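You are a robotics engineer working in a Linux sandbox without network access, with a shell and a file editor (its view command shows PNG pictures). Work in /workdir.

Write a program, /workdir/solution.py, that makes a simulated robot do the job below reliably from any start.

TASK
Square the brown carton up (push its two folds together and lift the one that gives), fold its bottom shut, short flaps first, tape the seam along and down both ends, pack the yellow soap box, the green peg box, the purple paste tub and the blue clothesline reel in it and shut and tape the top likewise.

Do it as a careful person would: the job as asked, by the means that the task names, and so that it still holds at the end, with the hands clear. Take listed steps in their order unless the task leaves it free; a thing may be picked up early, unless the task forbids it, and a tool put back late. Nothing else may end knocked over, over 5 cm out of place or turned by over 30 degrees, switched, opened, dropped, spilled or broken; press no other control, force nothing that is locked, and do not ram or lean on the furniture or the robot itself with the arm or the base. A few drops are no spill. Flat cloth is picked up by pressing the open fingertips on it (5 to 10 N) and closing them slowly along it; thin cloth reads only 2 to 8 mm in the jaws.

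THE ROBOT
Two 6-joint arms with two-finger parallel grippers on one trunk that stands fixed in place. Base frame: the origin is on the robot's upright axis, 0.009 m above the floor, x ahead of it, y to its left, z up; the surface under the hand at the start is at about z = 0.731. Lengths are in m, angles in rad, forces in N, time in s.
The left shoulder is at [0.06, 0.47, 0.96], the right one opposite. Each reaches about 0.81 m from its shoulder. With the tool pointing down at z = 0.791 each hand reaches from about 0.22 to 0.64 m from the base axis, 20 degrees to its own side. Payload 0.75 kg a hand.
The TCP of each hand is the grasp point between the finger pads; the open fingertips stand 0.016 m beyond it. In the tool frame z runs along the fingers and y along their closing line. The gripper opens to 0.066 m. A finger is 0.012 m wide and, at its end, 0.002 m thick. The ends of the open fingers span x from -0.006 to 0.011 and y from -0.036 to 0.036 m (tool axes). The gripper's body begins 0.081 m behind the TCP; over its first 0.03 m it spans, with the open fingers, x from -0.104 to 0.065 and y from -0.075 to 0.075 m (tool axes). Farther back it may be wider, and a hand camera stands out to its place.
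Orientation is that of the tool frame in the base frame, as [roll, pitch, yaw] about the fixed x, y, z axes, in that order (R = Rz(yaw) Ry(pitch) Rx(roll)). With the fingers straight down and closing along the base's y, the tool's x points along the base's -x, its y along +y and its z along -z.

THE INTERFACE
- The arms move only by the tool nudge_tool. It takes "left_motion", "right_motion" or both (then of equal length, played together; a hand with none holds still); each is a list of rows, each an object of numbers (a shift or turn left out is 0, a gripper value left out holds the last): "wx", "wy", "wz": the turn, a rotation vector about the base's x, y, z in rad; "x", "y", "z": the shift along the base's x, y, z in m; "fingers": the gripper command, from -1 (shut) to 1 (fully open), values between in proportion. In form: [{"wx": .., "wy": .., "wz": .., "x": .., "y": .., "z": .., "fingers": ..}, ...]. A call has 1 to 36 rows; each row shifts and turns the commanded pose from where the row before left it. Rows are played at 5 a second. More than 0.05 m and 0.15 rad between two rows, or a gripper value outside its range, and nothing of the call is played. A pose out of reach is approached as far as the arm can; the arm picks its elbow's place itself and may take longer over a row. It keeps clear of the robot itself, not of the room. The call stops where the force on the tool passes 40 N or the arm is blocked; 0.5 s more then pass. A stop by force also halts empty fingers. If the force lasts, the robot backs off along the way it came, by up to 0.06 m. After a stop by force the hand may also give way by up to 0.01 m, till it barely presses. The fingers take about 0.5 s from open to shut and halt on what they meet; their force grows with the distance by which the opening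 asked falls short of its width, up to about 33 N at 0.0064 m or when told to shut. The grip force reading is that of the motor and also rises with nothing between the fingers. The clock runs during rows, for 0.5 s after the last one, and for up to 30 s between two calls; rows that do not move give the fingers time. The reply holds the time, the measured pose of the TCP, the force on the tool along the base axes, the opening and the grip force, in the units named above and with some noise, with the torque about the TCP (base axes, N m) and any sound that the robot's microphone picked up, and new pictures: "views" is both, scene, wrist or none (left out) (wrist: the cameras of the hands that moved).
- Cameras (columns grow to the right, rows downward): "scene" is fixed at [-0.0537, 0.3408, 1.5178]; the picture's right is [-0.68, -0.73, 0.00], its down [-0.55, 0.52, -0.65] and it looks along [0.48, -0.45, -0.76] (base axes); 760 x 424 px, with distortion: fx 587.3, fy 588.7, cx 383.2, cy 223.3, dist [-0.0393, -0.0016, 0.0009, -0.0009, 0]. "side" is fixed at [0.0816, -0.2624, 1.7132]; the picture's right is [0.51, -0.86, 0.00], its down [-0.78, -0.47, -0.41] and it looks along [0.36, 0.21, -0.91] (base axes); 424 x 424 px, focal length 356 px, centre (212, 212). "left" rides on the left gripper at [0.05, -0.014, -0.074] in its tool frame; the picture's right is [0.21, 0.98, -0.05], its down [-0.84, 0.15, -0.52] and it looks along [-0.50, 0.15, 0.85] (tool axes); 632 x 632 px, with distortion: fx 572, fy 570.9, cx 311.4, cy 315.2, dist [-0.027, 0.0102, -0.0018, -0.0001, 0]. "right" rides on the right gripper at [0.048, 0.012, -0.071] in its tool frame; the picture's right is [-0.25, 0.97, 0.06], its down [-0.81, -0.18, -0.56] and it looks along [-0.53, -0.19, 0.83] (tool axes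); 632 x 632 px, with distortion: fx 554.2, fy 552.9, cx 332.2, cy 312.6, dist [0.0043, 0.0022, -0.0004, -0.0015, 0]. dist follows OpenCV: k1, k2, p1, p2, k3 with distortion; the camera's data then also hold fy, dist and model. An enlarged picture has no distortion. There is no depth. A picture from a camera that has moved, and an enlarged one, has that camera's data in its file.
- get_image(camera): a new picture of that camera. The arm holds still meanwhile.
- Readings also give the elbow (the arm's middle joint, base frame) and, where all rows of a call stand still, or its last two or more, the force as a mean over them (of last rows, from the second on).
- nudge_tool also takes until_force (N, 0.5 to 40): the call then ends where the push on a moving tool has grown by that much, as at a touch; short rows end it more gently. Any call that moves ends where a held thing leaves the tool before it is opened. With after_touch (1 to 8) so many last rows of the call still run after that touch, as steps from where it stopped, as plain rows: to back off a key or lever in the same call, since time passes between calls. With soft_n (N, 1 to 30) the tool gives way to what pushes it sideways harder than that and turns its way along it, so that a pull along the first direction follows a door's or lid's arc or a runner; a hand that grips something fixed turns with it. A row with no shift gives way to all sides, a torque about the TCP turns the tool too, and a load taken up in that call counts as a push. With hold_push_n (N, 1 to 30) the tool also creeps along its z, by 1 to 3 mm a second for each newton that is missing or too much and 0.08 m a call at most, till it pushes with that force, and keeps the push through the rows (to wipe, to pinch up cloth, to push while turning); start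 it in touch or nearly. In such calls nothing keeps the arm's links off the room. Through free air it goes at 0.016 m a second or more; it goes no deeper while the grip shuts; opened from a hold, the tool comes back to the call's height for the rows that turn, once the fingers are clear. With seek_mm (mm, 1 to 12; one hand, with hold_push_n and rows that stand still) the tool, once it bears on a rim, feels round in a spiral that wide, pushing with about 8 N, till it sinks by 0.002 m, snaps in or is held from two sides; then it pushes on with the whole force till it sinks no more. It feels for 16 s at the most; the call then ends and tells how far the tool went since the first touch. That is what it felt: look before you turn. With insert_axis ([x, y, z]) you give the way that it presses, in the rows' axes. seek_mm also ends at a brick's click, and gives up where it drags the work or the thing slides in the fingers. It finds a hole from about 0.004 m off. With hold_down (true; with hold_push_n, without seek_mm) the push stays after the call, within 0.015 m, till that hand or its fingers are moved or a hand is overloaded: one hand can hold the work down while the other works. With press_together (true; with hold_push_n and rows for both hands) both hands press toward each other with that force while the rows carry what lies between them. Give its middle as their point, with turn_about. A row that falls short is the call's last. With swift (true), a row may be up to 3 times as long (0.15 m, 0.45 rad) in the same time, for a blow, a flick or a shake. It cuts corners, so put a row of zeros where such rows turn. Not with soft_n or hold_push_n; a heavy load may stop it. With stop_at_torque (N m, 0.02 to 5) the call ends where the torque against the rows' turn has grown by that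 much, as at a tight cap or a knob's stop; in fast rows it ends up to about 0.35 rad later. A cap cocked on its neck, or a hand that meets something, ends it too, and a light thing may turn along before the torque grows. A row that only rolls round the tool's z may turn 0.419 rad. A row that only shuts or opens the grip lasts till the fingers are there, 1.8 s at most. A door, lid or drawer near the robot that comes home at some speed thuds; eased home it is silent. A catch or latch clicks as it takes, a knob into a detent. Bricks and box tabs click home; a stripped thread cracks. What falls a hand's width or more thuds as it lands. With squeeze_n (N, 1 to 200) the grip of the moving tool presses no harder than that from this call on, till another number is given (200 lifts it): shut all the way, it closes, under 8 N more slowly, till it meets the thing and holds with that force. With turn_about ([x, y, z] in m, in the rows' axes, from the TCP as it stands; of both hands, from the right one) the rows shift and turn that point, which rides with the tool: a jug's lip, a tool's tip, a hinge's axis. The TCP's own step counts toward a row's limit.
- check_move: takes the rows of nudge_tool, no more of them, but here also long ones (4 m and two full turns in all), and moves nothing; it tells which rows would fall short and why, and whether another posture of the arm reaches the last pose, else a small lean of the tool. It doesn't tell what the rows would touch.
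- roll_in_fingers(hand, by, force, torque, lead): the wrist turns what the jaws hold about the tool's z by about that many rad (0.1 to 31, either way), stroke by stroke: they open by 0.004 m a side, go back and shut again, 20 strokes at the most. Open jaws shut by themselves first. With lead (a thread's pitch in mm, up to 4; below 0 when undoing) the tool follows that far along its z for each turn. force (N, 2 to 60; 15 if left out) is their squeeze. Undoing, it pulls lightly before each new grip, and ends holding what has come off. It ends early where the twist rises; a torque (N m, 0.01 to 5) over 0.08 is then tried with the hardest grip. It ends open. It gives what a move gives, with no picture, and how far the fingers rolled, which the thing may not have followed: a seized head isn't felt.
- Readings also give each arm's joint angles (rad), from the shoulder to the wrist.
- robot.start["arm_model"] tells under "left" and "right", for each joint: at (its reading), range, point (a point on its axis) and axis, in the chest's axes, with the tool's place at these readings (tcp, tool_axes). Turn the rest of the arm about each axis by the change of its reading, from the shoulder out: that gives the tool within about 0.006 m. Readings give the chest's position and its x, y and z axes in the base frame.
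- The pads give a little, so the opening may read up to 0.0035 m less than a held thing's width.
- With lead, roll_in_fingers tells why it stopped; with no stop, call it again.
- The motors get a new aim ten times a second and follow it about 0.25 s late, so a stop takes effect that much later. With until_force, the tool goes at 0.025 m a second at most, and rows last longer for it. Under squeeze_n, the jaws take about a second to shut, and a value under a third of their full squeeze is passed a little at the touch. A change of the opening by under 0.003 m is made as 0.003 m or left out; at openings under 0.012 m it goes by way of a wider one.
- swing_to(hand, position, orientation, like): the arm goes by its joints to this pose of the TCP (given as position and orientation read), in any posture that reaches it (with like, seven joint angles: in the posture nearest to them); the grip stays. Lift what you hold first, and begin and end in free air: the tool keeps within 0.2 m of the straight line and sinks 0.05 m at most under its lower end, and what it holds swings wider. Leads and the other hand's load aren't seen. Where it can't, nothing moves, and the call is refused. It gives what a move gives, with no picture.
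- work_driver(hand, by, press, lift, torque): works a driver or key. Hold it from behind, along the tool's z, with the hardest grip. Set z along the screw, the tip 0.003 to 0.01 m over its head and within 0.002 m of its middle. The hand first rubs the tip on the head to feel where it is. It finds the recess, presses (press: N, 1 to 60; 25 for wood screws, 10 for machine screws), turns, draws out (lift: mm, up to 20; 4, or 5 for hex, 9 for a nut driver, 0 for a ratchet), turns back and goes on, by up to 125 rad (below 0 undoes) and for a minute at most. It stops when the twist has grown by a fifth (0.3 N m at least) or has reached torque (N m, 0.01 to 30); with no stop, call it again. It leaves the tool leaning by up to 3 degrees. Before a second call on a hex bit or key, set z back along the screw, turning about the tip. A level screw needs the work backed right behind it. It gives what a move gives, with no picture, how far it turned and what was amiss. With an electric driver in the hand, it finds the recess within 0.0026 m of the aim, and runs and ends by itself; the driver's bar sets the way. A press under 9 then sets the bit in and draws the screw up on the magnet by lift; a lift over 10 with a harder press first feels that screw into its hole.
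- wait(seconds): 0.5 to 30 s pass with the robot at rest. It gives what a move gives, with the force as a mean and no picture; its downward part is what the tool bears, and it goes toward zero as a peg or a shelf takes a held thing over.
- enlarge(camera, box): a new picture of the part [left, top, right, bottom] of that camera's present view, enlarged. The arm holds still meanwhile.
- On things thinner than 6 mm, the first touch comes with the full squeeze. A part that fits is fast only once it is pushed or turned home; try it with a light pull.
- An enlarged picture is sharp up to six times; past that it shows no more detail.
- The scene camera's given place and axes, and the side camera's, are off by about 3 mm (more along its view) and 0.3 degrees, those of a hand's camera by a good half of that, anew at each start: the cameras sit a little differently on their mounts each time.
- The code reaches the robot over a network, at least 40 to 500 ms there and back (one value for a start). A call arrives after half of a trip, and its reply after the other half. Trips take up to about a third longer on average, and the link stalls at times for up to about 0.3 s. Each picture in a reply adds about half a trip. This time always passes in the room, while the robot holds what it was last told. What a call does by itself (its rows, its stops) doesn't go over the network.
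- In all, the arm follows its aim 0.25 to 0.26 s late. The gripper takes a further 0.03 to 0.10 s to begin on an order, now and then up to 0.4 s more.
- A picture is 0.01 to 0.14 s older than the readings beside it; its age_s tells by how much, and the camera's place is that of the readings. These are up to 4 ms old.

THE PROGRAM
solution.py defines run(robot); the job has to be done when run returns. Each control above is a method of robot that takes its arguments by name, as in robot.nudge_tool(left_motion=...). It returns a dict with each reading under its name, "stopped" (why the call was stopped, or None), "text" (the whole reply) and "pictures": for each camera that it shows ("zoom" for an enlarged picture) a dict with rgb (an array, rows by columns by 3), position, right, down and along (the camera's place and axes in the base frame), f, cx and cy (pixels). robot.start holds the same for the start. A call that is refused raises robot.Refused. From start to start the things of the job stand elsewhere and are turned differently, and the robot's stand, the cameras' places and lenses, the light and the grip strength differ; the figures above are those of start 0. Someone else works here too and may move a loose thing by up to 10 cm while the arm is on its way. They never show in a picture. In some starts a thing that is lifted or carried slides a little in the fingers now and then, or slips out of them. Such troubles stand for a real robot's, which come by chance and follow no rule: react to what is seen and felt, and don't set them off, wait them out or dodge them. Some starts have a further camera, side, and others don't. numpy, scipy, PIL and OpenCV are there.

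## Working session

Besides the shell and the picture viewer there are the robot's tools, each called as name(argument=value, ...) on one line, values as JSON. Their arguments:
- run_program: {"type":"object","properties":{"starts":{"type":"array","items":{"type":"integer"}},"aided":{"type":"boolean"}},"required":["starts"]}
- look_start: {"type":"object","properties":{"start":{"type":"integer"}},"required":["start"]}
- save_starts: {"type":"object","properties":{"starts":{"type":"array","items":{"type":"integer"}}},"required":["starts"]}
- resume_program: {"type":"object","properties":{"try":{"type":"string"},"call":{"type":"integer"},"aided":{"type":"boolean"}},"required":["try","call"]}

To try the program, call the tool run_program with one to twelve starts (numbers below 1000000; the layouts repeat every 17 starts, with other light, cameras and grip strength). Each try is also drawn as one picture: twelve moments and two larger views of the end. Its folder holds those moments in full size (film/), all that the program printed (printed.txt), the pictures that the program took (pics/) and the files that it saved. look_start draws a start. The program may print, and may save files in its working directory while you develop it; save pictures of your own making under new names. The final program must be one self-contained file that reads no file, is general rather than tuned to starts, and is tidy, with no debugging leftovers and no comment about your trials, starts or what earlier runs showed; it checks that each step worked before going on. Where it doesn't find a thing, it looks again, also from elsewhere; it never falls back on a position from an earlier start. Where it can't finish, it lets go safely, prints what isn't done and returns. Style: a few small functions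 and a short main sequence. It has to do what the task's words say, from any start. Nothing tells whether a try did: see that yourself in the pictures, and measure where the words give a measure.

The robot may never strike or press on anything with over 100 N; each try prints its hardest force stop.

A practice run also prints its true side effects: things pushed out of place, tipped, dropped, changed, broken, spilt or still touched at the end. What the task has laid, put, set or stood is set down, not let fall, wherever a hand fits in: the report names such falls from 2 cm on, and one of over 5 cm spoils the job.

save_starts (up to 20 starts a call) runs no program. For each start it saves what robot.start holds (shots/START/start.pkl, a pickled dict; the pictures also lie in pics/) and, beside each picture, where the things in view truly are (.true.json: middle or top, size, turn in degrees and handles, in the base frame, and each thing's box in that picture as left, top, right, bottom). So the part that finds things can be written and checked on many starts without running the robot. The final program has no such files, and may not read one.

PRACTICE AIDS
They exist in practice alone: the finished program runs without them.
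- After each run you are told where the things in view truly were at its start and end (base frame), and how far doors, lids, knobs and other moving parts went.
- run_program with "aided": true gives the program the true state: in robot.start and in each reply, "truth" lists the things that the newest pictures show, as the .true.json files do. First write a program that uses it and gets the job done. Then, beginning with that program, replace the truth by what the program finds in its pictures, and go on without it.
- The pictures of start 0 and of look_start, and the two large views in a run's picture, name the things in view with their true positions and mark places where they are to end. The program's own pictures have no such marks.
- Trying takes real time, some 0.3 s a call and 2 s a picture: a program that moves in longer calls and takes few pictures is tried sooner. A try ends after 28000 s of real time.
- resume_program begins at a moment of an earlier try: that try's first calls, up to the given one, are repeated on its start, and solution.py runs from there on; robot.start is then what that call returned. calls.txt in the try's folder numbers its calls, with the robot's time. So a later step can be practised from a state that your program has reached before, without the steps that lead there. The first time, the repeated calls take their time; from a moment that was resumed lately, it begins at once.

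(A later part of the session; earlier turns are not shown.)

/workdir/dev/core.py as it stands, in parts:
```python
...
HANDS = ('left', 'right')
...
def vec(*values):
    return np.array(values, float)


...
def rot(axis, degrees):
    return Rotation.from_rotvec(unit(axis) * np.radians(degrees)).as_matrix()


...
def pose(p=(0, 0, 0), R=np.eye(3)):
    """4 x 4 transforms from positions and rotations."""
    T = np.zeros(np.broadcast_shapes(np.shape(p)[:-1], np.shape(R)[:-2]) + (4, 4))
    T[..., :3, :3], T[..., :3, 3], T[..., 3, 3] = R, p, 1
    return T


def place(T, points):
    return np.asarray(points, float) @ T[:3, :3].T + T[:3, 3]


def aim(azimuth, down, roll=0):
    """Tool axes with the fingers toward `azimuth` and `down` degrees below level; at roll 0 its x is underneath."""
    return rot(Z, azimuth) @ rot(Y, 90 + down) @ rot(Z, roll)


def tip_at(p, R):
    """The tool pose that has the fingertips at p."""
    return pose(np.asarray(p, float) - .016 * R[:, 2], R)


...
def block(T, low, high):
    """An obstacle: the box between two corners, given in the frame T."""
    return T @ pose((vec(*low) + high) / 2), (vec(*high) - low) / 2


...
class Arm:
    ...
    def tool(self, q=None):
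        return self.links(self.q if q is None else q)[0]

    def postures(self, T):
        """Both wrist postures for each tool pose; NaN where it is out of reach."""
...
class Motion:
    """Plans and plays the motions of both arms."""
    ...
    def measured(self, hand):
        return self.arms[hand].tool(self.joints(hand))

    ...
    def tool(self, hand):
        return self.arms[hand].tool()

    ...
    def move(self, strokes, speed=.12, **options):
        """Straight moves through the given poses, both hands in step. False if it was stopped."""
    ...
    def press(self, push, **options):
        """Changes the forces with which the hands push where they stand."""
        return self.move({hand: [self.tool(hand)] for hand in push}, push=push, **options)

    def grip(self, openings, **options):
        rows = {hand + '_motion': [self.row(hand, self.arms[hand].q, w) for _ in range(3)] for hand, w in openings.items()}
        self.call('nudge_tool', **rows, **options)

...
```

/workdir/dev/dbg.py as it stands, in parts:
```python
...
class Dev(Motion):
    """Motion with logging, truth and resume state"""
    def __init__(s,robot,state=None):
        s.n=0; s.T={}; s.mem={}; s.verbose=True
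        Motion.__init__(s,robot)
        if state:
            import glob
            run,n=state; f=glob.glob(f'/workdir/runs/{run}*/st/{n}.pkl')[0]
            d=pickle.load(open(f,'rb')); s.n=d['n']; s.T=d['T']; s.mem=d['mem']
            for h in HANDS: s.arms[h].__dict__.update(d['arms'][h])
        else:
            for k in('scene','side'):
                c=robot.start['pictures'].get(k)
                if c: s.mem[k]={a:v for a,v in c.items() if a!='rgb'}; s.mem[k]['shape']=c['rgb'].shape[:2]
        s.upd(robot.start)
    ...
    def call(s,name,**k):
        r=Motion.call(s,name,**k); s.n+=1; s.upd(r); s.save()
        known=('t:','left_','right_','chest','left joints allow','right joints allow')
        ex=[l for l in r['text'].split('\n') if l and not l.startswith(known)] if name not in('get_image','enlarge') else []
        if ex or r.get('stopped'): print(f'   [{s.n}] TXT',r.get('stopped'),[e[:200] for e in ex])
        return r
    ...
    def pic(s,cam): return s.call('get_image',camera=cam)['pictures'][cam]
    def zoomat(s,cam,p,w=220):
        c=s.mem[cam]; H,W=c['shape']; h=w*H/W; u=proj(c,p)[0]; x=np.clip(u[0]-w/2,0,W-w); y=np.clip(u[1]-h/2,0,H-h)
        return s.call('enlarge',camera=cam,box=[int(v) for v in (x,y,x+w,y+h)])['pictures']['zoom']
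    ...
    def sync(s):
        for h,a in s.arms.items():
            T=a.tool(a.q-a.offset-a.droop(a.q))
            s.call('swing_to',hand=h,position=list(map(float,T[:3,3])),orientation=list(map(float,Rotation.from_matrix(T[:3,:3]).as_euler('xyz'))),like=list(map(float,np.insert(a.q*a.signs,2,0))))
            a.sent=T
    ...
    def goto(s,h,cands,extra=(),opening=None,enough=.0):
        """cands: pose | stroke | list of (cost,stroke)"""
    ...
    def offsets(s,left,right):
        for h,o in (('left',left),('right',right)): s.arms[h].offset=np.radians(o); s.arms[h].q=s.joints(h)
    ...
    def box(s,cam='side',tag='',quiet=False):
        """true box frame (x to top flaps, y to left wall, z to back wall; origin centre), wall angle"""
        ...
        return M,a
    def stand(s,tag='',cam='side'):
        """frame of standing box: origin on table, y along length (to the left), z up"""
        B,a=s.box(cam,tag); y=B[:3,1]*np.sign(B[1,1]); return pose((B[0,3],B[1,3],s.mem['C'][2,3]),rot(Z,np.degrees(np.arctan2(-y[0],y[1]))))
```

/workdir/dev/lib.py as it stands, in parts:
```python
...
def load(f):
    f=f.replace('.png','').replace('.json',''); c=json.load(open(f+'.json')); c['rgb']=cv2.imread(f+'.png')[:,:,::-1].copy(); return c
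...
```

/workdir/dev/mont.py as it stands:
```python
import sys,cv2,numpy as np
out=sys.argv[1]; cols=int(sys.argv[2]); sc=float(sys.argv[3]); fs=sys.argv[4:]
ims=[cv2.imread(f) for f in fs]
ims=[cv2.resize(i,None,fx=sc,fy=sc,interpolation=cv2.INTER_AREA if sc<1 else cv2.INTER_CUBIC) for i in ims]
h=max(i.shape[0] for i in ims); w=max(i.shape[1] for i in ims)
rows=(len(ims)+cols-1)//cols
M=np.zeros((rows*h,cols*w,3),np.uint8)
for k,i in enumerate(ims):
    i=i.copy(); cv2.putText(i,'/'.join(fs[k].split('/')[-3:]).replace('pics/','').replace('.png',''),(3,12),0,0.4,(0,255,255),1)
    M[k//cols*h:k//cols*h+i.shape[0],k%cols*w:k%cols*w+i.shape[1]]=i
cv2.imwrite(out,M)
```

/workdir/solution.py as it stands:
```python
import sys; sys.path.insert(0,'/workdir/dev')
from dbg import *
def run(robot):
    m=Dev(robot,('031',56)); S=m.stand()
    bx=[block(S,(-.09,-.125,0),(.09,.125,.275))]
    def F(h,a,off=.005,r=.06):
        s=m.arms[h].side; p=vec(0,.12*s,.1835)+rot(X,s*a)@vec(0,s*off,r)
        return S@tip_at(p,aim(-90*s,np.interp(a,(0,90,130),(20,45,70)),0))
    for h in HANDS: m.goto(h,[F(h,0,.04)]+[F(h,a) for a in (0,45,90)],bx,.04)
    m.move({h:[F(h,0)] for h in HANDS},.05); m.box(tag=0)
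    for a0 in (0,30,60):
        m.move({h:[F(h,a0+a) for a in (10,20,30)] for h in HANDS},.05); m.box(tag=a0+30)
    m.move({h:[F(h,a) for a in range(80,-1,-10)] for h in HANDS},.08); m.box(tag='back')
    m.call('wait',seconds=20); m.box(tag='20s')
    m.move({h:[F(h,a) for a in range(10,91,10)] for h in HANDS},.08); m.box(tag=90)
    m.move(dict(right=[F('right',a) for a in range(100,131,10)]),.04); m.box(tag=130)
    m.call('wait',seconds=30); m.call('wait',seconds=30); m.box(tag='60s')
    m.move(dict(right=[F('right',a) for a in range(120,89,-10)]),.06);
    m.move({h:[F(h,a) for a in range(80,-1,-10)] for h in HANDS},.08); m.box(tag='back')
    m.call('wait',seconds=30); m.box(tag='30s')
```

resume_program(try="031_start5", call=56, aided=true)

```text
start 5: the program ran to its end; ended at 323 s after 28 calls; force stops 0; side effects: none; picture: runs/032_start5/film.png
truly, at the start (base frame, m): brown carton middle [0.429, -0.085, 0.744], turned -92.0 degrees; yellow soap box middle [0.455, 0.213, 0.772], turned 85.0 degrees; brown carton inside top [0.385, -0.084, 0.831], turned -92.0 degrees; green peg box middle [0.558, 0.206, 0.774], turned -37.0 degrees; purple paste tub middle [0.629, 0.265, 0.774], turned 51.0 degrees; blue clothesline reel middle [0.656, 0.163, 0.774], turned 21.0 degrees; goods board middle [0.553, 0.207, 0.749], turned -85.0 degrees; brown carton left bottom flap middle [0.341, -0.047, 0.751], turned to 0.0 degrees (shut 90.0, open 0.0); brown carton front bottom flap middle [0.336, -0.082, 0.744], turned to 0.0 degrees (shut 90.0, open 0.0); brown carton back bottom flap middle [0.329, -0.252, 0.754], turned to 0.0 degrees (shut 90.0, open 0.0); brown carton left wall middle [0.431, -0.05, 0.751], turned to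 2.0 degrees (shut 90.0, open 0.0); brown carton right bottom flap middle [0.332, -0.287, 0.747], turned to -0.0 degrees (shut 90.0, open 0.0); brown carton back wall middle [0.423, -0.255, 0.754], turned to 178.0 degrees (shut 90.0, open 0.0); brown carton left top flap middle [0.52, -0.054, 0.751], turned to 0.0 degrees (shut 90.0, open 0.0); brown carton front top flap middle [0.523, -0.089, 0.744], turned to 0.0 degrees (shut 90.0, open 0.0); brown carton back top flap middle [0.517, -0.259, 0.754], turned to 0.0 degrees (shut 90.0, open 0.0)
truly, at the end (base frame, m): brown carton middle [0.331, -0.156, 0.879], turned -90.0 degrees; yellow soap box middle [0.455, 0.213, 0.772], turned 85.0 degrees; brown carton inside top [0.418, -0.156, 0.923], turned -90.0 degrees; green peg box middle [0.558, 0.206, 0.774], turned -37.0 degrees; purple paste tub middle [0.629, 0.265, 0.774], turned 51.0 degrees; blue clothesline reel middle [0.656, 0.163, 0.774], turned 21.0 degrees; brown carton left bottom flap middle [0.417, -0.069, 0.955], turned to 46.7 degrees (shut 90.0, open 0.0); brown carton right bottom flap middle [0.419, -0.239, 0.934], turned to 79.4 degrees (shut 90.0, open 0.0); brown carton right wall middle [0.417, -0.281, 0.879], turned to 87.7 degrees (shut 90.0, open 0.0); brown carton left wall middle [0.418, -0.038, 0.879], turned to 87.7 degrees (shut 90.0, open 0.0); brown carton back bottom flap middle [0.505, -0.163, 0.973], turned to -1.1 degrees (shut 90.0, open 0.0); brown carton front bottom flap middle [0.331, -0.156, 0.973], turned to -0.3 degrees (shut 90.0, open 0.0); brown carton back wall middle [0.504, -0.163, 0.879], turned to 92.3 degrees (shut 90.0, open 0.0); brown carton right top flap middle [0.417, -0.281, 0.789], turned to -0.0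 degrees (shut 90.0, open 0.0); brown carton left top flap middle [0.418, -0.038, 0.789], turned to -0.0 degrees (shut 90.0, open 0.0); brown carton back top flap middle [0.504, -0.163, 0.785], turned to 0.4 degrees (shut 90.0, open 0.0)
truly, parts that move: brown carton left bottom flap turns from 90 (shut) to 0 (open) degrees: 0 at the start, 0 to 79.7 on the way, 46.7 at the end; brown carton front bottom flap turns from 90 (shut) to 0 (open) degrees: 0 at the start, -0.3 to 0 on the way, -0.3 at the end; brown carton back bottom flap turns from 90 (shut) to 0 (open) degrees: 0 at the start, -11.6 to 0.2 on the way, -1.1 at the end; brown carton left wall turns from 90 (shut) to 0 (open) degrees: 2 at the start, 2 to 92.1 on the way, 87.7 at the end; brown carton right bottom flap turns from 90 (shut) to 0 (open) degrees: -0 at the start, -0 to 130.9 on the way, 79.4 at the end; brown carton back wall turns from 90 (shut) to 0 (open) degrees: 178 at the start, 87.9 to 178 on the way, 92.3 at the end; brown carton left top flap turns from 90 (shut) to 0 (open) degrees: 0 at the start, 0 to 0 on the way, -0 at the end; brown carton front top flap turns from 90 (shut) to 0 (open) degrees: 0 at the start, -0.1 to 1.3 on the way, -0.1 at the end
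   57  a 88.9 [ 0.423 -0.158  0.879] x [ 0.  0. -1.] y [0.04 1.   0.  ] | l[  1 275 110] F[ 2 -1 -2] r[ 85 -16 156] F[ 0 -0 -4]
   goto left cand [0] cost 0.11 [-0.61  0.49  1.55 -1.48  0.92  1.91] [-0.84  0.82  0.88 -0.66  0.94  1.03]
   goto right cand [0] cost 0.06 [-0.14  0.19  2.04  1.23  1.44 -2.23] [ 0.27  0.19  1.95  0.95  0.97 -1.81]
   62 0 a 88.9 [ 0.422 -0.159  0.879] x [-0.  0. -1.] y [0.03 1.   0.  ] | l[  3 126 113] F[-5  5  0] r[  -0 -124  101] F[ 3 -2 -1]
   64 30 a 88.6 [ 0.422 -0.16   0.879] x [ 0. -0. -1.] y [ 0.03  1.   -0.  ] B: f0 b0 l19 r21 T: b1 l-0 r-0 | l[ 13 105 111] F[-5  9  2] r[   6 -100  102] F[ 0 -6 -1]
   66 60 a 88.5 [ 0.422 -0.16   0.879] x [ 0.  0. -1.] y [0.03 1.   0.  ] B: f0 b0 l46 r52 T: b1 l-0 r-0 | l[14 80 96] F[-5  9  3] r[  7 -78  86] F[-4 -7  2]
   68 90 a 88.1 [ 0.42  -0.16   0.879] x [ 0.  0. -1.] y [0.02 1.   0.  ] B: f0 b0 l77 r90 T: b-0 l-0 r-0 | l[14 64 71] F[-4  6  4] r[  8 -61  57] F[-3 -4  4]
   70 back a 87.1 [ 0.417 -0.159  0.879] x [ 0.  0. -1.] y [0.01 1.   0.  ] B: f0 b0 l39 r46 T: b-1 l-0 r-0 | l[ 11 127 106] F[ 6 -5 -1] r[   2 -124  105] F[1 1 2]
   72 20s a 87.1 [ 0.417 -0.159  0.879] x [ 0.  0. -1.] y [0.01 1.   0.  ] B: f0 b0 l39 r46 T: b-1 l-0 r-0 | l[ 11 127 107] F[ 5 -4 -1] r[   1 -124  105] F[1 1 2]
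   74 90 a 87.7 [ 0.42  -0.159  0.879] x [ 0.  0. -1.] y [0.01 1.   0.  ] B: f-0 b-1 l79 r91 T: b1 l-0 r-0 | l[ 9 61 68] F[-5  7  3] r[  3 -59  55] F[-5 -2  3]
   76 130 a 87.7 [ 0.42  -0.159  0.879] x [-0. -0. -1.] y [ 0.01  1.   -0.  ] B: f-0 b-1 l79 r131 T: f-0 b1 r-0 | l[ 9 61 69] F[-5  7  2] r[  2 -65  16] F[-4 -0  3]
   79 60s a 87.7 [ 0.42  -0.16   0.879] x [-0. -0. -1.] y [ 0.  1. -0.] B: f-0 b-1 l80 r131 T: f-0 b1 r-0 | l[ 9 61 68] F[-7  7  2] r[  2 -65  15] F[-3 -1  2]
   82 back a 87.7 [ 0.418 -0.159  0.879] x [ 0.  0. -1.] y [0. 1. 0.] B: f-0 b-1 l47 r79 T: b0 l-0 r-0 | l[ 12 127 107] F[ 6 -5 -1] r[   0 -124  107] F[1 2 2]
   84 30s a 87.7 [ 0.418 -0.159  0.879] x [ 0.  0. -1.] y [0. 1. 0.] B: f-0 b-1 l47 r79 T: b0 l-0 r-0 | l[ 11 127 107] F[ 5 -4 -1] r[  -0 -124  106] F[0 1 1]
```

```bash
cd /workdir
cat runs/014_start5/solution.py; cat runs/014_start5/printed.txt | cut -c1-220 | tail -20; grep -n -A8 'def gunR\|^ROLLER' dev/lib.py; python3 -c "
import json,glob
for f in glob.glob('shots/5/pics/*side*.true.json'):
    for t in json.load(open(f))['things']:
        if 'tape' in t['name'] or 'leaf' in t['name']: print(t)
"; ls runs/011_start5/pics runs/012_start5/pics runs/014_start5/pics | grep png | tr '\n' ' '
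```

```text
import sys; sys.path.insert(0,'/workdir/dev')
from lib import *
def run(robot):
    b=Bot(robot); cams(b)
    def look():
        b.pic('side'); t=b.T['red tape gun']; print('    gun',t['n']==b.n,t['centre'],t['yaw'],'tilt',t['tilt'],t['handles']); return t
    b.swing('left',A(.38,.4,1.0),aim(0,90)); b.swing('right',A(.33,-.4,.95),aim(0,90))
    rng=np.random.default_rng(0); D=[]
    for i in range(70):
        W={}
        for h,sg in (('left',1),('right',-1)):
            while 1:
                p=A(rng.uniform(.25,.48),sg*rng.uniform(.13,.6),rng.uniform(.9,1.1)); az=np.degrees(np.arctan2(p[1]-.47*sg,p[0]-.06))
                R=aim(az+rng.uniform(-30,30),rng.uniform(45,100),rng.uniform(-60,60)); q=ik(h,p,R)
                if q is not None and .4<q[4]<2.1 and abs(q[3])<1.5 and q[2]<2.5: break
            W[h]=jpath(h,ik(h,*b.cmd[h]),q,.15); D.append([h,ik(h,*b.cmd[h]),q])
        b.go(**W,quiet=True)
        for d in D[-2:]: d+=[np.delete(b.last[d[0]+'_joint angles'],2),b.meas(d[0]),b.F(d[0]),b.last[d[0]+'_torque']]
    pickle.dump(D,open('sag.pkl','wb'))
    b.go(left=(A(.38,.4,1.0),aim(0,90)),right=(A(.33,-.4,.95),aim(0,90)),quiet=True)
    for al,gx,dz in ((18,.07,-.003),(8,.07,-.003),(25,.068,-.003)):
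        t=look(); G=rot(Z,t['yaw']); h=A(*t['handles'][0]); print('TEST',al,gx,dz)
        g=A(gx,0,0); g0=A(.04,0,0); Rg=rot(Y,-al)@aim(0,90)
        b.go(right=(h+G@g0+Z*.08,G@Rg,.3),quiet=True)
        b.go(right=[(h+G@g0+Z*dz,G@Rg),(None,None,-.05),(None,)],v=.006,quiet=True)
        b.go(right=(h+G@g+Z*dz,G@Rg),v=.005); print(b.last['right_joint angles'])
        b.go(right=[(None,None,-1),(None,),(None,)]); t=look(); print('   rel',G.T@(b.meas('right')[0]-t['handles'][0]))
        b.go(right=[(h+G@g+Z*.12,G@Rg),(None,),(None,),(None,)],v=.02,views='wrist'); look()
        b.go(right=(h+G@g+Z*.003,G@Rg),v=.007,quiet=True)
        b.go(right=[(None,None,.3),(None,),(None,),(h+G@g0+Z*.1,),(A(.33,-.4,.95),aim(0,90))],quiet=True)
[81] t=289.5  r p [ 0.4236 -0.4953  0.8709] e [-12.3   2.9 -20.1] r [0.2 3.2 0.1] F [ 0.5  0.7 -7.5] w 0.0218 27.8 
    gun True [0.466, -0.487, 0.874] -11.0 tilt 9 [[0.373, -0.487, 0.889]]
    gun True [0.473, -0.493, 0.771] -10.0 tilt 0 [[0.378, -0.494, 0.771]]
TEST 8 0.07 -0.003
[88] t=305.5  r p [ 0.4395 -0.5034  0.7622] e [-7.4  2.8 -5.8] r [-0.   1.   0.1] F [-6.2  0.8  5.8] w 0.0308 0.1 
[-0.08, 0.445, 0.0, 2.079, -0.03, 0.499, 0.117]
[89] t=307.3  r p [ 0.4407 -0.5036  0.7626] e [-6.2  2.6 -5.4] r [0.1 0.9 0.1] F [-4.   2.8  5.7] w 0.0221 27.5 
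    gun True [0.481, -0.495, 0.771] -9.0 tilt 0 [[0.386, -0.497, 0.771]]
   rel [ 0.055   0.003  -0.0084]
[91] t=310.4  r p [ 0.4358 -0.5041  0.8706] e [-11.1   2.1 -20.4] r [ 0.2  3.4 -0.2] F [ 0.4  0.5 -8.7] w 0.0218 28.0 
    gun True [0.48, -0.496, 0.864] -11.0 tilt 22 [[0.392, -0.497, 0.898]]
    gun True [0.485, -0.498, 0.771] -11.0 tilt 0 [[0.39, -0.498, 0.771]]
TEST 25 0.068 -0.003
[98] t=326.9  r p [ 0.4503 -0.5082  0.7616] e [-6.5  2.8 -6.4] r [0.1 0.9 0.3] F [-5.6  1.6  4.2] w 0.0308 0.2 
[-0.073, 0.412, 0.0, 2.257, -0.723, 0.073, 0.824]
[99] t=328.4  r p [ 0.4508 -0.5084  0.7616] e [-6.   2.6 -6.4] r [0.1 0.9 0. ] F [-4.9  1.3  3.8] w 0.0221 28.0 
    gun True [0.494, -0.5, 0.771] -9.0 tilt 0 [[0.399, -0.502, 0.771]]
   rel [ 0.0521  0.0036 -0.0094]
[101] t=331.6  r p [ 0.4449 -0.5085  0.869 ] e [-11.9   2.5 -22. ] r [ 0.3  3.4 -0.1] F [-0.1  2.1 -8.4] w 0.0218 28.0 
    gun True [0.492, -0.503, 0.871] -11.0 tilt 12 [[0.399, -0.501, 0.89]]
132:ROLLER=A(.2345,-.0335,0)
133:def gunR(az,el):
134-    t=rot(Z,az)@X; return framex(np.cross(Z,t),-t*np.cos(np.radians(el))-Z*np.sin(np.radians(el)))
135-def zoomat(b,cam,p,w=220):
136-    c=b.mem[cam]; H,W=c['shape']; h=w*H/W; u=proj(c,p)[0]; x=np.clip(u[0]-w/2,0,W-w); y=np.clip(u[1]-h/2,0,H-h); r=b.zoom(cam,[x,y,x+w,y+h]); b.carton(); return r
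137-def cams(b):
138-    for k in('scene','side'):
139-        c=b.r.start['pictures'][k]; b.mem[k]={a:v for a,v in c.items() if a!='rgb'}; b.mem[k]['shape']=c['rgb'].shape[:2]
140-
141-def ikn(h,p,R,q0):
000_left.png 000_right.png 000_scene.png 000_side.png 005_right.png 009_zoom.png 011_zoom.png 012_right.png 014_zoom.png 015_zoom.png 016_left.png 012_zoom.png 018_zoom.png 020_zoom.png 000_left.png 000_right.png 000_scene.png 000_side.png 106_side.png 112_side.png 113_right.png 114_side.png 117_side.png 123_side.png 124_right.png 125_side.png 128_side.png 134_side.png 135_right.png 136_side.png 
```

```bash
cd /workdir && ls runs/009_start5/pics runs/010_start5/pics runs/002*/pics runs/003*/pics | grep 'png\|:' | tr '\n' ' '; python3 dev/mont.py pics/a.png 3 .7 runs/011_start5/pics/{005_right,009_zoom,016_left}.png runs/012_start5/pics/{012_zoom,018_zoom}.png runs/014_start5/pics/113_right.png
```

```text
runs/002_start0/pics: 000_left.png 000_right.png 000_scene.png 000_side.png 001_left.png 001_right.png 001_scene.png 002_zoom.png 003_zoom.png 004_zoom.png 005_right.png 005_scene.png runs/003_start0/pics: 000_left.png 000_right.png 000_scene.png 000_side.png 002_right.png 003_right.png 005_right.png 006_zoom.png 010_zoom.png 012_zoom.png runs/009_start5/pics: 000_left.png 000_right.png 000_scene.png 000_side.png 002_side.png 008_side.png 011_side.png 015_side.png 021_side.png 024_side.png 028_side.png 034_side.png 037_side.png 041_side.png 047_side.png 050_side.png runs/010_start5/pics: 000_left.png 000_right.png 000_scene.png 000_side.png 005_right.png 008_zoom.png 010_zoom.png 011_right.png 013_zoom.png 014_zoom.png 015_left.png 
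```

View /workdir/pics/a.png

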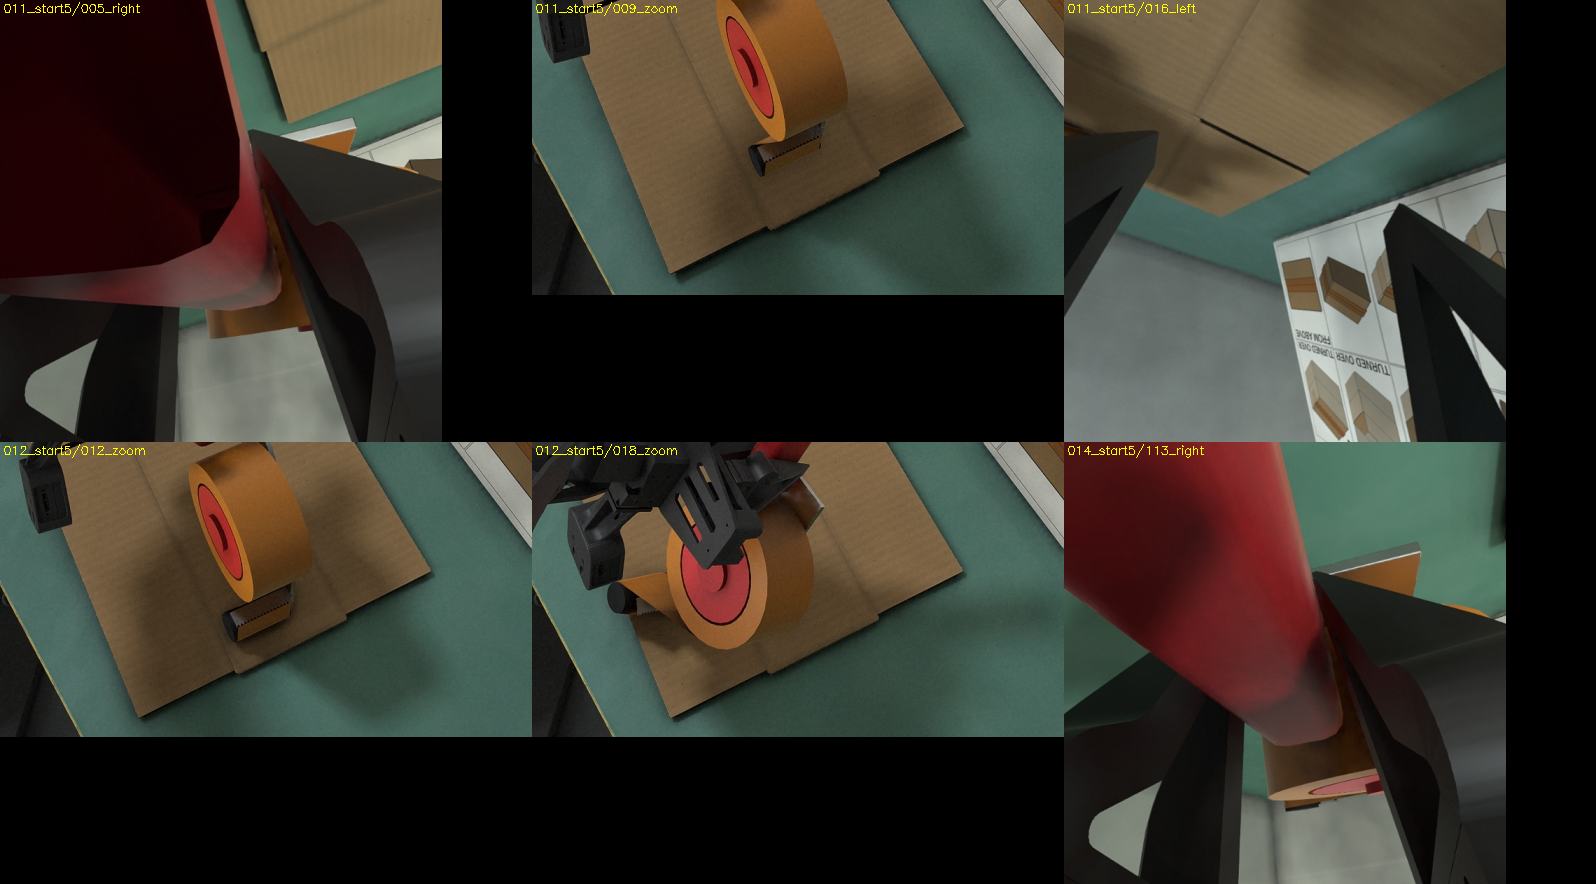

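```bash
cd /workdir && python3 dev/mont.py pics/a.png 3 .8 runs/003_start0/pics/{002,003,005}_right.png
```

```text
(no output)
```

View /workdir/pics/a.png

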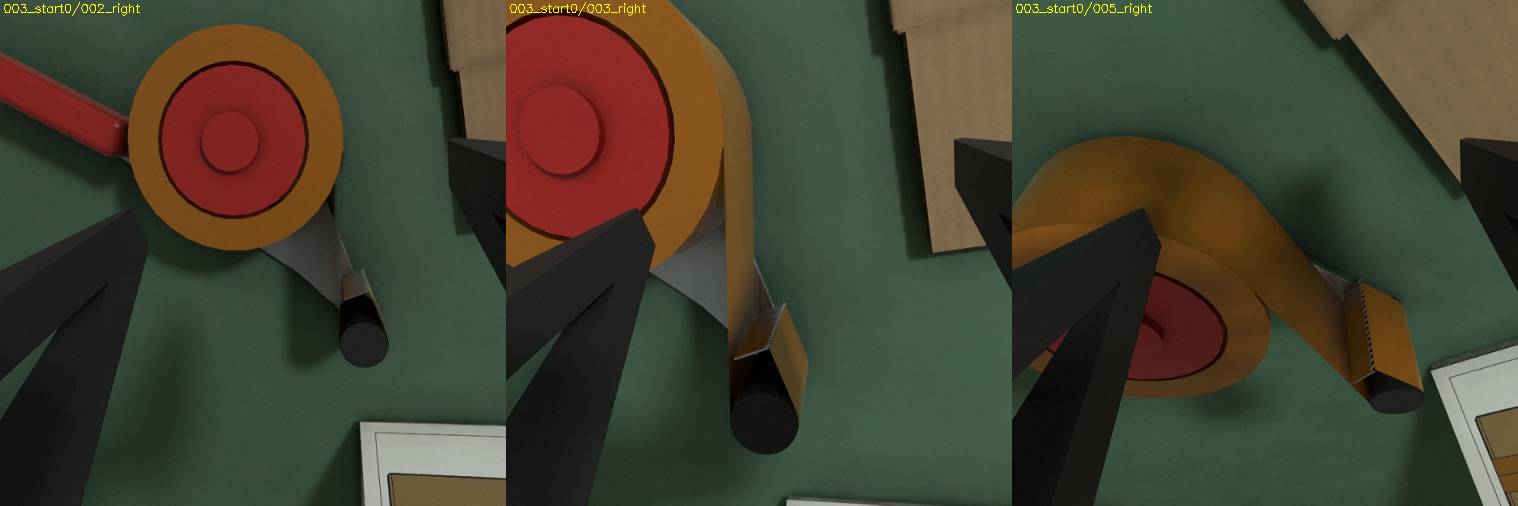

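```bash
cd /workdir && cat > solution.py <<'EOF'
import sys; sys.path.insert(0,'/workdir/dev')
from dbg import *
def run(robot):
    m=Dev(robot,('031',51)); B,a=m.box(); zt=m.mem['C'][2,3]
    T=m.tool('right'); c=vec(.422,-.157,0)
    yaw=lambda d: pose(c+vec(0,.04,0)*d/47,rot(Z,d))@pose(-c)
    G=pose((-.0505,0,.087))@pose((-.068,0,0),aim(25,0,-90))
    B2=pose((.422,-.117,zt+.1355),rot(Z,45)@rot(Y,90))
    m.move(dict(left=[pose((-.05,.12,.05))@m.tool('left')]))
    m.move(dict(right=[yaw(d)@T for d in (16,32,47)]),.1); m.move(dict(right=[B2@G]),.05)
    m.grip(dict(right=.04)); m.move(dict(right=[B2@G@pose(-.07*Z)]),.1); S=m.stand('free')
    bx=[block(S,(-.09,-.125,0),(.09,.125,.275))]
    def F(h,a,off=.003,r=.06):
        s=m.arms[h].side; p=vec(0,.12*s,.1835)+rot(X,s*a)@vec(0,s*off,r)
        return S@tip_at(p,aim(-90*s,np.interp(a,(0,90,130),(20,45,70) if s>0 else (50,60,75)),0))
    for h in HANDS: m.goto(h,[F(h,0,.04)]+[F(h,a) for a in (0,45,90,130)],bx,.04)
    m.move({h:[F(h,0)] for h in HANDS},.05); m.box(tag=0)
    m.move({h:[F(h,a) for a in range(10,91,10)] for h in HANDS},.06); m.box(tag=90)
    m.move({h:[F(h,a) for a in range(100,131,10)] for h in HANDS},.06); m.box(tag=130)
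    m.call('wait',seconds=30); m.call('wait',seconds=30)
    m.move({h:[F(h,a) for a in range(120,29,-10)]+[F(h,10,.03,.12)] for h in HANDS},.08); S=m.stand(tag='back')
    def L(h,a,off=.003,r=.06):
        s=m.arms[h].side; p=vec(.085*s,0,.1875)+rot(Y,-s*a)@vec(s*off,0,r)
        return S@tip_at(p,aim(np.interp(a,(0,90),(-135,-100)),np.interp(a,(0,90),(20,40)),0) if s>0 else aim(0,np.interp(a,(0,90),(25,45)),0))
    for h in HANDS: m.goto(h,[L(h,0,.04)]+[L(h,a) for a in (0,45,90)],bx,0 if h=='left' else .05)
    m.move({h:[L(h,0)] for h in HANDS},.05); m.box(tag=0)
    for a0 in (0,30,60):
        m.move({h:[L(h,a0+a) for a in (10,20,30)] for h in HANDS},.05); m.box(tag=a0+30)
    m.zoomat('scene',S[:3,3]+.15*Z,300)
EOF
python3 dev/dry.py 5 031 51 2>&1 | grep -i 'goto\|error\|fail\|nan'
```

```text
    raise Failed('a pose is out of reach')
core.Failed: a pose is out of reach
```

```bash
cd /workdir && python3 - <<'EOF'
s=open('dev/dbg.py').read()
s=s.replace("s.n=0; s.T={};","s.dry=type(robot).__name__=='Fake'; s.n=0; s.T={};")
s=s.replace("def stand(s,tag='',cam='side'):","def stand(s,tag='',cam='side',guess=None):")
s=s.replace("        B,a=s.box(cam,tag); y=","        if s.dry:\n            if guess is not None: s.guess=guess\n            if hasattr(s,'guess'): return s.guess\n        B,a=s.box(cam,tag); y=")
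open('dev/dbg.py','w').write(s)
s=open('solution.py').read()
s=s.replace("S=m.stand('free')","S=m.stand('free',guess=pose((.422,-.117,zt),rot(Z,45)))").replace("(-.05,.12,.05)","(-.1,.15,.03)")
open('solution.py','w').write(s)
EOF
cat > dev/d <<'EOF'
#!/bin/bash
python3 /workdir/dev/dry.py "$@" 2>&1 | grep -i 'goto\|error\|fail\|nan\|solution.py\|^ *\[\|DRY' | cut -c1-200
EOF
chmod +x dev/d; dev/d 5 031 51
```

```text
  File "/workdir/dev/dry.py", line 37, in <module>
    runpy.run_path('/workdir/solution.py')['run'](Fake(int(sys.argv[1]),sys.argv[2:] or None))
  File "/workdir/solution.py", line 10, in run
    raise Failed('a pose is out of reach')
core.Failed: a pose is out of reach
```

```bash
cd /workdir && cat >> dev/dbg.py <<'EOF'
    def move(s,strokes,*a,**k):
        try: return Motion.move(s,strokes,*a,**k)
        except Failed:
            for h,st in strokes.items(): print('DRY',h,s.arms[h].q.round(2)); print(s.arms[h].postures(np.array(st))[:,int(s.arms[h].q[4]<0)].round(2))
            raise
EOF
dev/d 5 031 51
```

```text
DRY right [ 0.44  0.67  0.76  0.45  1.62 -1.03]
[[ 0.5   0.86  0.43  0.48   nan -1.15]
 [ 0.57  0.88  0.43  0.47   nan -1.35]
 [ 0.64  0.9   0.43  0.45   nan -1.54]]
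  File "/workdir/dev/dry.py", line 37, in <module>
    runpy.run_path('/workdir/solution.py')['run'](Fake(int(sys.argv[1]),sys.argv[2:] or None))
  File "/workdir/solution.py", line 10, in run
    raise Failed('a pose is out of reach')
core.Failed: a pose is out of reach
```

```bash
cd /workdir && python3 - <<'EOF'
s=open('solution.py').read()
s=s.replace("T=m.tool('right'); c=vec(.422,-.157,0)","c=vec(.422,-.157,0)").replace("vec(0,.04,0)","vec(0,.0,0)").replace("-.117","-.157")
s=s.replace("    B2=","    T=pose((.422,-.157,zt+.15),rot(Z,-2)@rot(Y,87))@G\n    B2=")
open('solution.py','w').write(s)
EOF
dev/d 5 031 51
```

```text
DRY right [ 0.44  0.67  0.76  0.45  1.62 -1.03]
[[ 0.5   0.59  0.92  0.41  1.47 -1.33]
 [ 0.53  0.74  0.65  0.44  1.68 -1.51]
 [ 0.57  0.86  0.43  0.46   nan -1.66]]
  File "/workdir/dev/dry.py", line 37, in <module>
    runpy.run_path('/workdir/solution.py')['run'](Fake(int(sys.argv[1]),sys.argv[2:] or None))
  File "/workdir/solution.py", line 11, in run
    raise Failed('a pose is out of reach')
core.Failed: a pose is out of reach
```

```bash
cd /workdir && sed -i 's/\.422/.395/g' solution.py; dev/d 5 031 51
```

```text
DRY right [ 0.6   0.82  0.57  0.44  1.81 -1.66]
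[[ 0.55  0.8   0.43  0.47   nan -1.63]]
  File "/workdir/dev/dry.py", line 37, in <module>
    runpy.run_path('/workdir/solution.py')['run'](Fake(int(sys.argv[1]),sys.argv[2:] or None))
  File "/workdir/solution.py", line 12, in run
    raise Failed('a pose is out of reach')
core.Failed: a pose is out of reach
```

```bash
cd /workdir && sed -i 's/\[B2@G@pose(-.07\*Z)\]/[pose(.04*Z)@B2@pose((-.1185,0,.087),rot(Y,-25)@aim(25,0,-90))]/' solution.py; dev/d 5 031 51
```

```text
   goto left cand [0] cost 1.06 [-1.36  0.26  1.93  1.91  0.57 -2.19] [-1.15  0.91  0.68  0.13  1.23 -0.39]
   goto right cand [0] cost 0.98 [ 0.18  0.8   0.69  0.63  2.01 -2.  ] [ 0.48  0.5   1.4   0.26  1.33 -1.95]
   goto left cand [0] cost 0.27 [-0.67  0.76  1.06 -1.32  0.86  1.6 ] [-1.07  0.75  1.05  0.19  0.48 -0.24]
   goto right cand [0] cost 2.9 [ 0.67 -0.58  2.72  2.5   0.17 -2.55] [ 0.73 -0.07  2.27  0.26  0.16 -0.29]
```

```bash
cd /workdir && sed -i 's/aim(0,np.interp(a,(0,90),(25,45)),0)/aim(0,np.interp(a,(0,90),(50,60)),0)/' solution.py; dev/d 5 031 51
```

```text
   goto left cand [0] cost 1.06 [-1.36  0.26  1.93  1.91  0.57 -2.19] [-1.15  0.91  0.68  0.13  1.23 -0.39]
   goto right cand [0] cost 0.98 [ 0.18  0.8   0.69  0.63  2.01 -2.  ] [ 0.48  0.5   1.4   0.26  1.33 -1.95]
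   goto left cand [0] cost 0.27 [-0.67  0.76  1.06 -1.32  0.86  1.6 ] [-1.07  0.75  1.05  0.19  0.48 -0.24]
   goto right cand [0] cost 0.09 [ 0.71 -0.49  2.39  0.1   0.54 -0.15] [ 0.74  0.    2.05  0.04  0.56 -0.08]
```

resume_program(try="031_start5", call=51, aided=true)

```text
start 5: the program crashed; ended at 268 s after 20 calls; force stops 0; side effects: none; picture: runs/033_start5/film.png
truly, at the start (base frame, m): brown carton middle [0.429, -0.085, 0.744], turned -92.0 degrees; yellow soap box middle [0.455, 0.213, 0.772], turned 85.0 degrees; brown carton inside top [0.385, -0.084, 0.831], turned -92.0 degrees; green peg box middle [0.558, 0.206, 0.774], turned -37.0 degrees; purple paste tub middle [0.629, 0.265, 0.774], turned 51.0 degrees; blue clothesline reel middle [0.656, 0.163, 0.774], turned 21.0 degrees; goods board middle [0.553, 0.207, 0.749], turned -85.0 degrees; brown carton left bottom flap middle [0.341, -0.047, 0.751], turned to 0.0 degrees (shut 90.0, open 0.0); brown carton front bottom flap middle [0.336, -0.082, 0.744], turned to 0.0 degrees (shut 90.0, open 0.0); brown carton back bottom flap middle [0.329, -0.252, 0.754], turned to 0.0 degrees (shut 90.0, open 0.0); brown carton left wall middle [0.431, -0.05, 0.751], turned to 2.0 degrees (shut 90.0, open 0.0); brown carton right bottom flap middle [0.332, -0.287, 0.747], turned to -0.0 degrees (shut 90.0, open 0.0); brown carton back wall middle [0.423, -0.255, 0.754], turned to 178.0 degrees (shut 90.0, open 0.0); brown carton left top flap middle [0.52, -0.054, 0.751], turned to 0.0 degrees (shut 90.0, open 0.0); brown carton front top flap middle [0.523, -0.089, 0.744], turned to 0.0 degrees (shut 90.0, open 0.0); brown carton back top flap middle [0.517, -0.259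, 0.754], turned to 0.0 degrees (shut 90.0, open 0.0)
truly, at the end (base frame, m): brown carton middle [0.39, -0.256, 0.879], turned 44.0 degrees; yellow soap box middle [0.455, 0.213, 0.772], turned 85.0 degrees; brown carton inside top [0.329, -0.194, 0.923], turned 44.0 degrees; green peg box middle [0.558, 0.206, 0.774], turned -37.0 degrees; purple paste tub middle [0.629, 0.265, 0.774], turned 51.0 degrees; blue clothesline reel middle [0.656, 0.163, 0.774], turned 21.0 degrees; brown carton front bottom flap middle [0.39, -0.257, 0.973], turned to -0.9 degrees (shut 90.0, open 0.0); brown carton back bottom flap middle [0.366, -0.084, 0.973], turned to -1.3 degrees (shut 90.0, open 0.0); brown carton right bottom flap middle [0.466, -0.087, 0.969], turned to 1.4 degrees (shut 90.0, open 0.0); brown carton back wall middle [0.367, -0.085, 0.879], turned to 127.2 degrees (shut 90.0, open 0.0); brown carton left bottom flap middle [0.291, -0.253, 0.969], turned to 1.3 degrees (shut 90.0, open 0.0); brown carton right wall middle [0.467, -0.087, 0.879], turned to 52.8 degrees (shut 90.0, open 0.0); brown carton left wall middle [0.29, -0.254, 0.879], turned to 52.8 degrees (shut 90.0, open 0.0); brown carton back top flap middle [0.368, -0.085, 0.785], turned to 1.2 degrees (shut 90.0, open 0.0); brown carton front top flap middle [0.39, -0.256, 0.785], turned to -0.3 degrees (shut 90.0, open 0.0); brown carton right top flap middle [0.468, -0.087, 0.789], turned to -1.4 degrees (shut 90.0, open 0.0)
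truly, parts that move: brown carton left bottom flap turns from 90 (shut) to 0 (open) degrees: 0 at the start, 0 to 2.2 on the way, 1.3 at the end; brown carton front bottom flap turns from 90 (shut) to 0 (open) degrees: 0 at the start, -1.4 to 0 on the way, -0.9 at the end; brown carton back bottom flap turns from 90 (shut) to 0 (open) degrees: 0 at the start, -11.6 to 1 on the way, -1.3 at the end; brown carton left wall turns from 90 (shut) to 0 (open) degrees: 2 at the start, 2 to 92.1 on the way, 52.8 at the end; brown carton right bottom flap turns from 90 (shut) to 0 (open) degrees: -0 at the start, -0 to 2.1 on the way, 1.4 at the end; brown carton back wall turns from 90 (shut) to 0 (open) degrees: 178 at the start, 87.9 to 178 on the way, 127.2 at the end; brown carton left top flap turns from 90 (shut) to 0 (open) degrees: 0 at the start, 0 to 0 on the way, -0 at the end; brown carton front top flap turns from 90 (shut) to 0 (open) degrees: 0 at the start, -0.8 to 1.4 on the way, -0.3 at the end
   52  a 89.3 [ 0.416 -0.158  0.904] x [-0.07 -0.02 -1.  ] y [ 0.04  1.   -0.02] B: f0 b-3 l-0 r0 T: b0 l-0 r-0 | l[  9 276  85] F[ 2 -1 -2] r[100   8 104] F[-10  -5  -6]
   58 free a 82.2 [ 0.384 -0.151  0.879] x [ 0.  0. -1.] y [-0.7   0.72  0.  ] | l[256 331 143] F[ 1 -3  0] r[ 97  -4 143] F[ 8 -2  1]
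   goto left cand [0] cost 0.28 [-1.38  0.23  1.98  1.93  0.58 -2.21] [-1.16  0.84  0.81  0.13  1.17 -0.4 ]
   goto right cand [0] cost 0.03 [ 0.2   0.72  0.83  0.62  1.95 -2.02] [ 0.5   0.47  1.44  0.26  1.3  -1.92]
   63 0 a 82.2 [ 0.384 -0.151  0.879] x [ 0.  0. -1.] y [-0.71  0.71  0.  ] B: f0 b1 l2 r1 T: b0 l-0 r-0 | l[  1 123 114] F[2 6 0] r[  -2 -126  104] F[ 8 -5  1]
   65 90 a 29.5 [ 0.386 -0.154  0.879] x [ 0. -0. -1.] y [-0.96 -0.26 -0.  ] B: f-1 b-1 l2 r2 T: f-1 l-0 r-0 | l[55 30 58] F[8 1 0] r[-52 -31  57] F[-1 -3  4]
   67 130 a 30.5 [ 0.385 -0.154  0.879] x [ 0.01 -0.01 -1.  ] y [-0.96 -0.28 -0.  ] B: f-1 b-1 l2 r2 T: f-1 b2 r-1 | l[57 32 46] F[ 6  0 12] r[-59 -35  19] F[-1 -2  1]
   71 back a 52.8 [ 0.379 -0.17   0.879] x [ 0. -0. -1.] y [-0.72 -0.69 -0.  ] | l[138 -17 173] F[-5  2  1] r[-118  -17  169] F[ 5  9 -4]
[[-0.88  1.15  0.43 -1.12   nan  1.87]
 [-0.88  1.15  0.43 -1.12   nan  1.86]
 [-0.86  1.11  0.43 -1.02   nan  1.76]
 [-0.87  1.11  0.43 -0.87   nan  1.61]]
Traceback (most recent call last):
  File "solution.py", line 26, in run
    for h in HANDS: m.goto(h,[L(h,0,.04)]+[L(h,a) for a in (0,45,90)],bx,0 if h=='left' else .05)
                    ~~~~~~^^^^^^^^^^^^^^^^^^^^^^^^^^^^^^^^^^^^^^^^^^^^^^^^^^^^^^^^^^^^^^^^^^^^^^^
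  File "/workdir/dev/dbg.py", line 70, in goto
    raise Failed('unreachable '+h)
core.Failed: unreachable left
```

```bash
cd /workdir
cat > solution.py <<'EOF'
import sys; sys.path.insert(0,'/workdir/dev')
from dbg import *
def run(robot):
    m=Dev(robot); m.offsets([1.1,-.5,.4,-2,.2,-.5],[-.1,-.3,-.1,1.3,-1.1,-.3]); m.sync()
    m.goto('left',pose((.35,.4,1.0),aim(0,90)))
    def frame():
        m.pic('side'); t=m.T['brown carton']; return pose((*t['centre'][:2],.742),rot(Z,t['yaw']+90))
    C=frame(); sg=1
    for R,w,nm in ((aim(0,90),0,'vert shut'),(aim(0,90),.04,'vert open'),(aim(90,45,0),.04,'lean45 open'),(aim(90,45,0),0,'lean45 shut'),(aim(90,50,90),0,'lean50 roll90')):
        for p,part in (((0,.03,.011),'left wall'),((-.09,.03,.011),'short flap'),((-.09,-.1,.012),'long flap'),((0,-.1,.012),'back wall')):
            P=lambda d: C@tip_at(vec(*p)+d,R)
            if part=='left wall': m.goto('right',[P(.04*Z),P(0)],(),w)
            m.move(dict(right=[P(.03*Z)])); m.move(dict(right=[P(.002*Z)]),.04); m.press(dict(right=-7*Z))
            a=m.measured('right')[:3,3]; m.move(dict(right=[P(sg*.025*X+.002*Z)]),.03); b=m.measured('right')[:3,3]
            m.move(dict(right=[P(sg*.025*X+.03*Z)]),push=dict(right=0*Z)); C2=frame()
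            print(nm,part,'hand',((b-a)*1e3).round(),'card',((place(C2,p)-place(C,p))*1e3).round()); C=C2; sg=-1 if C[0,3]>.429 else 1
EOF
dev/d 5
```

```text
   goto left cand [0] cost 0.03 [-0.24 -0.18  1.97  0.    1.35 -0.24] [-0.24 -0.18  1.97  0.    1.35 -0.24]
   goto right cand [0] cost 0.03 [ 0.84  0.89  1.   -0.    1.25  0.88] [ 0.84  0.95  1.01 -0.    1.17  0.88]
   goto right cand [0] cost 0.02 [ 0.84  0.89  1.   -0.    1.25  0.88] [ 0.84  0.95  1.01 -0.    1.17  0.88]
   goto right cand [0] cost 0.1 [ 0.62  0.68  1.67 -1.92 -0.64  1.25] [ 0.62  0.78  1.65 -1.81 -0.61  1.12]
   goto right cand [0] cost 0.01 [ 0.62  0.68  1.67 -1.92 -0.64  1.25] [ 0.62  0.78  1.65 -1.81 -0.61  1.12]
   goto right cand [0] cost 0.15 [ 0.65  0.67  1.62  1.02  0.62 -0.11] [ 0.65  0.76  1.61  1.13  0.58 -0.24]
```

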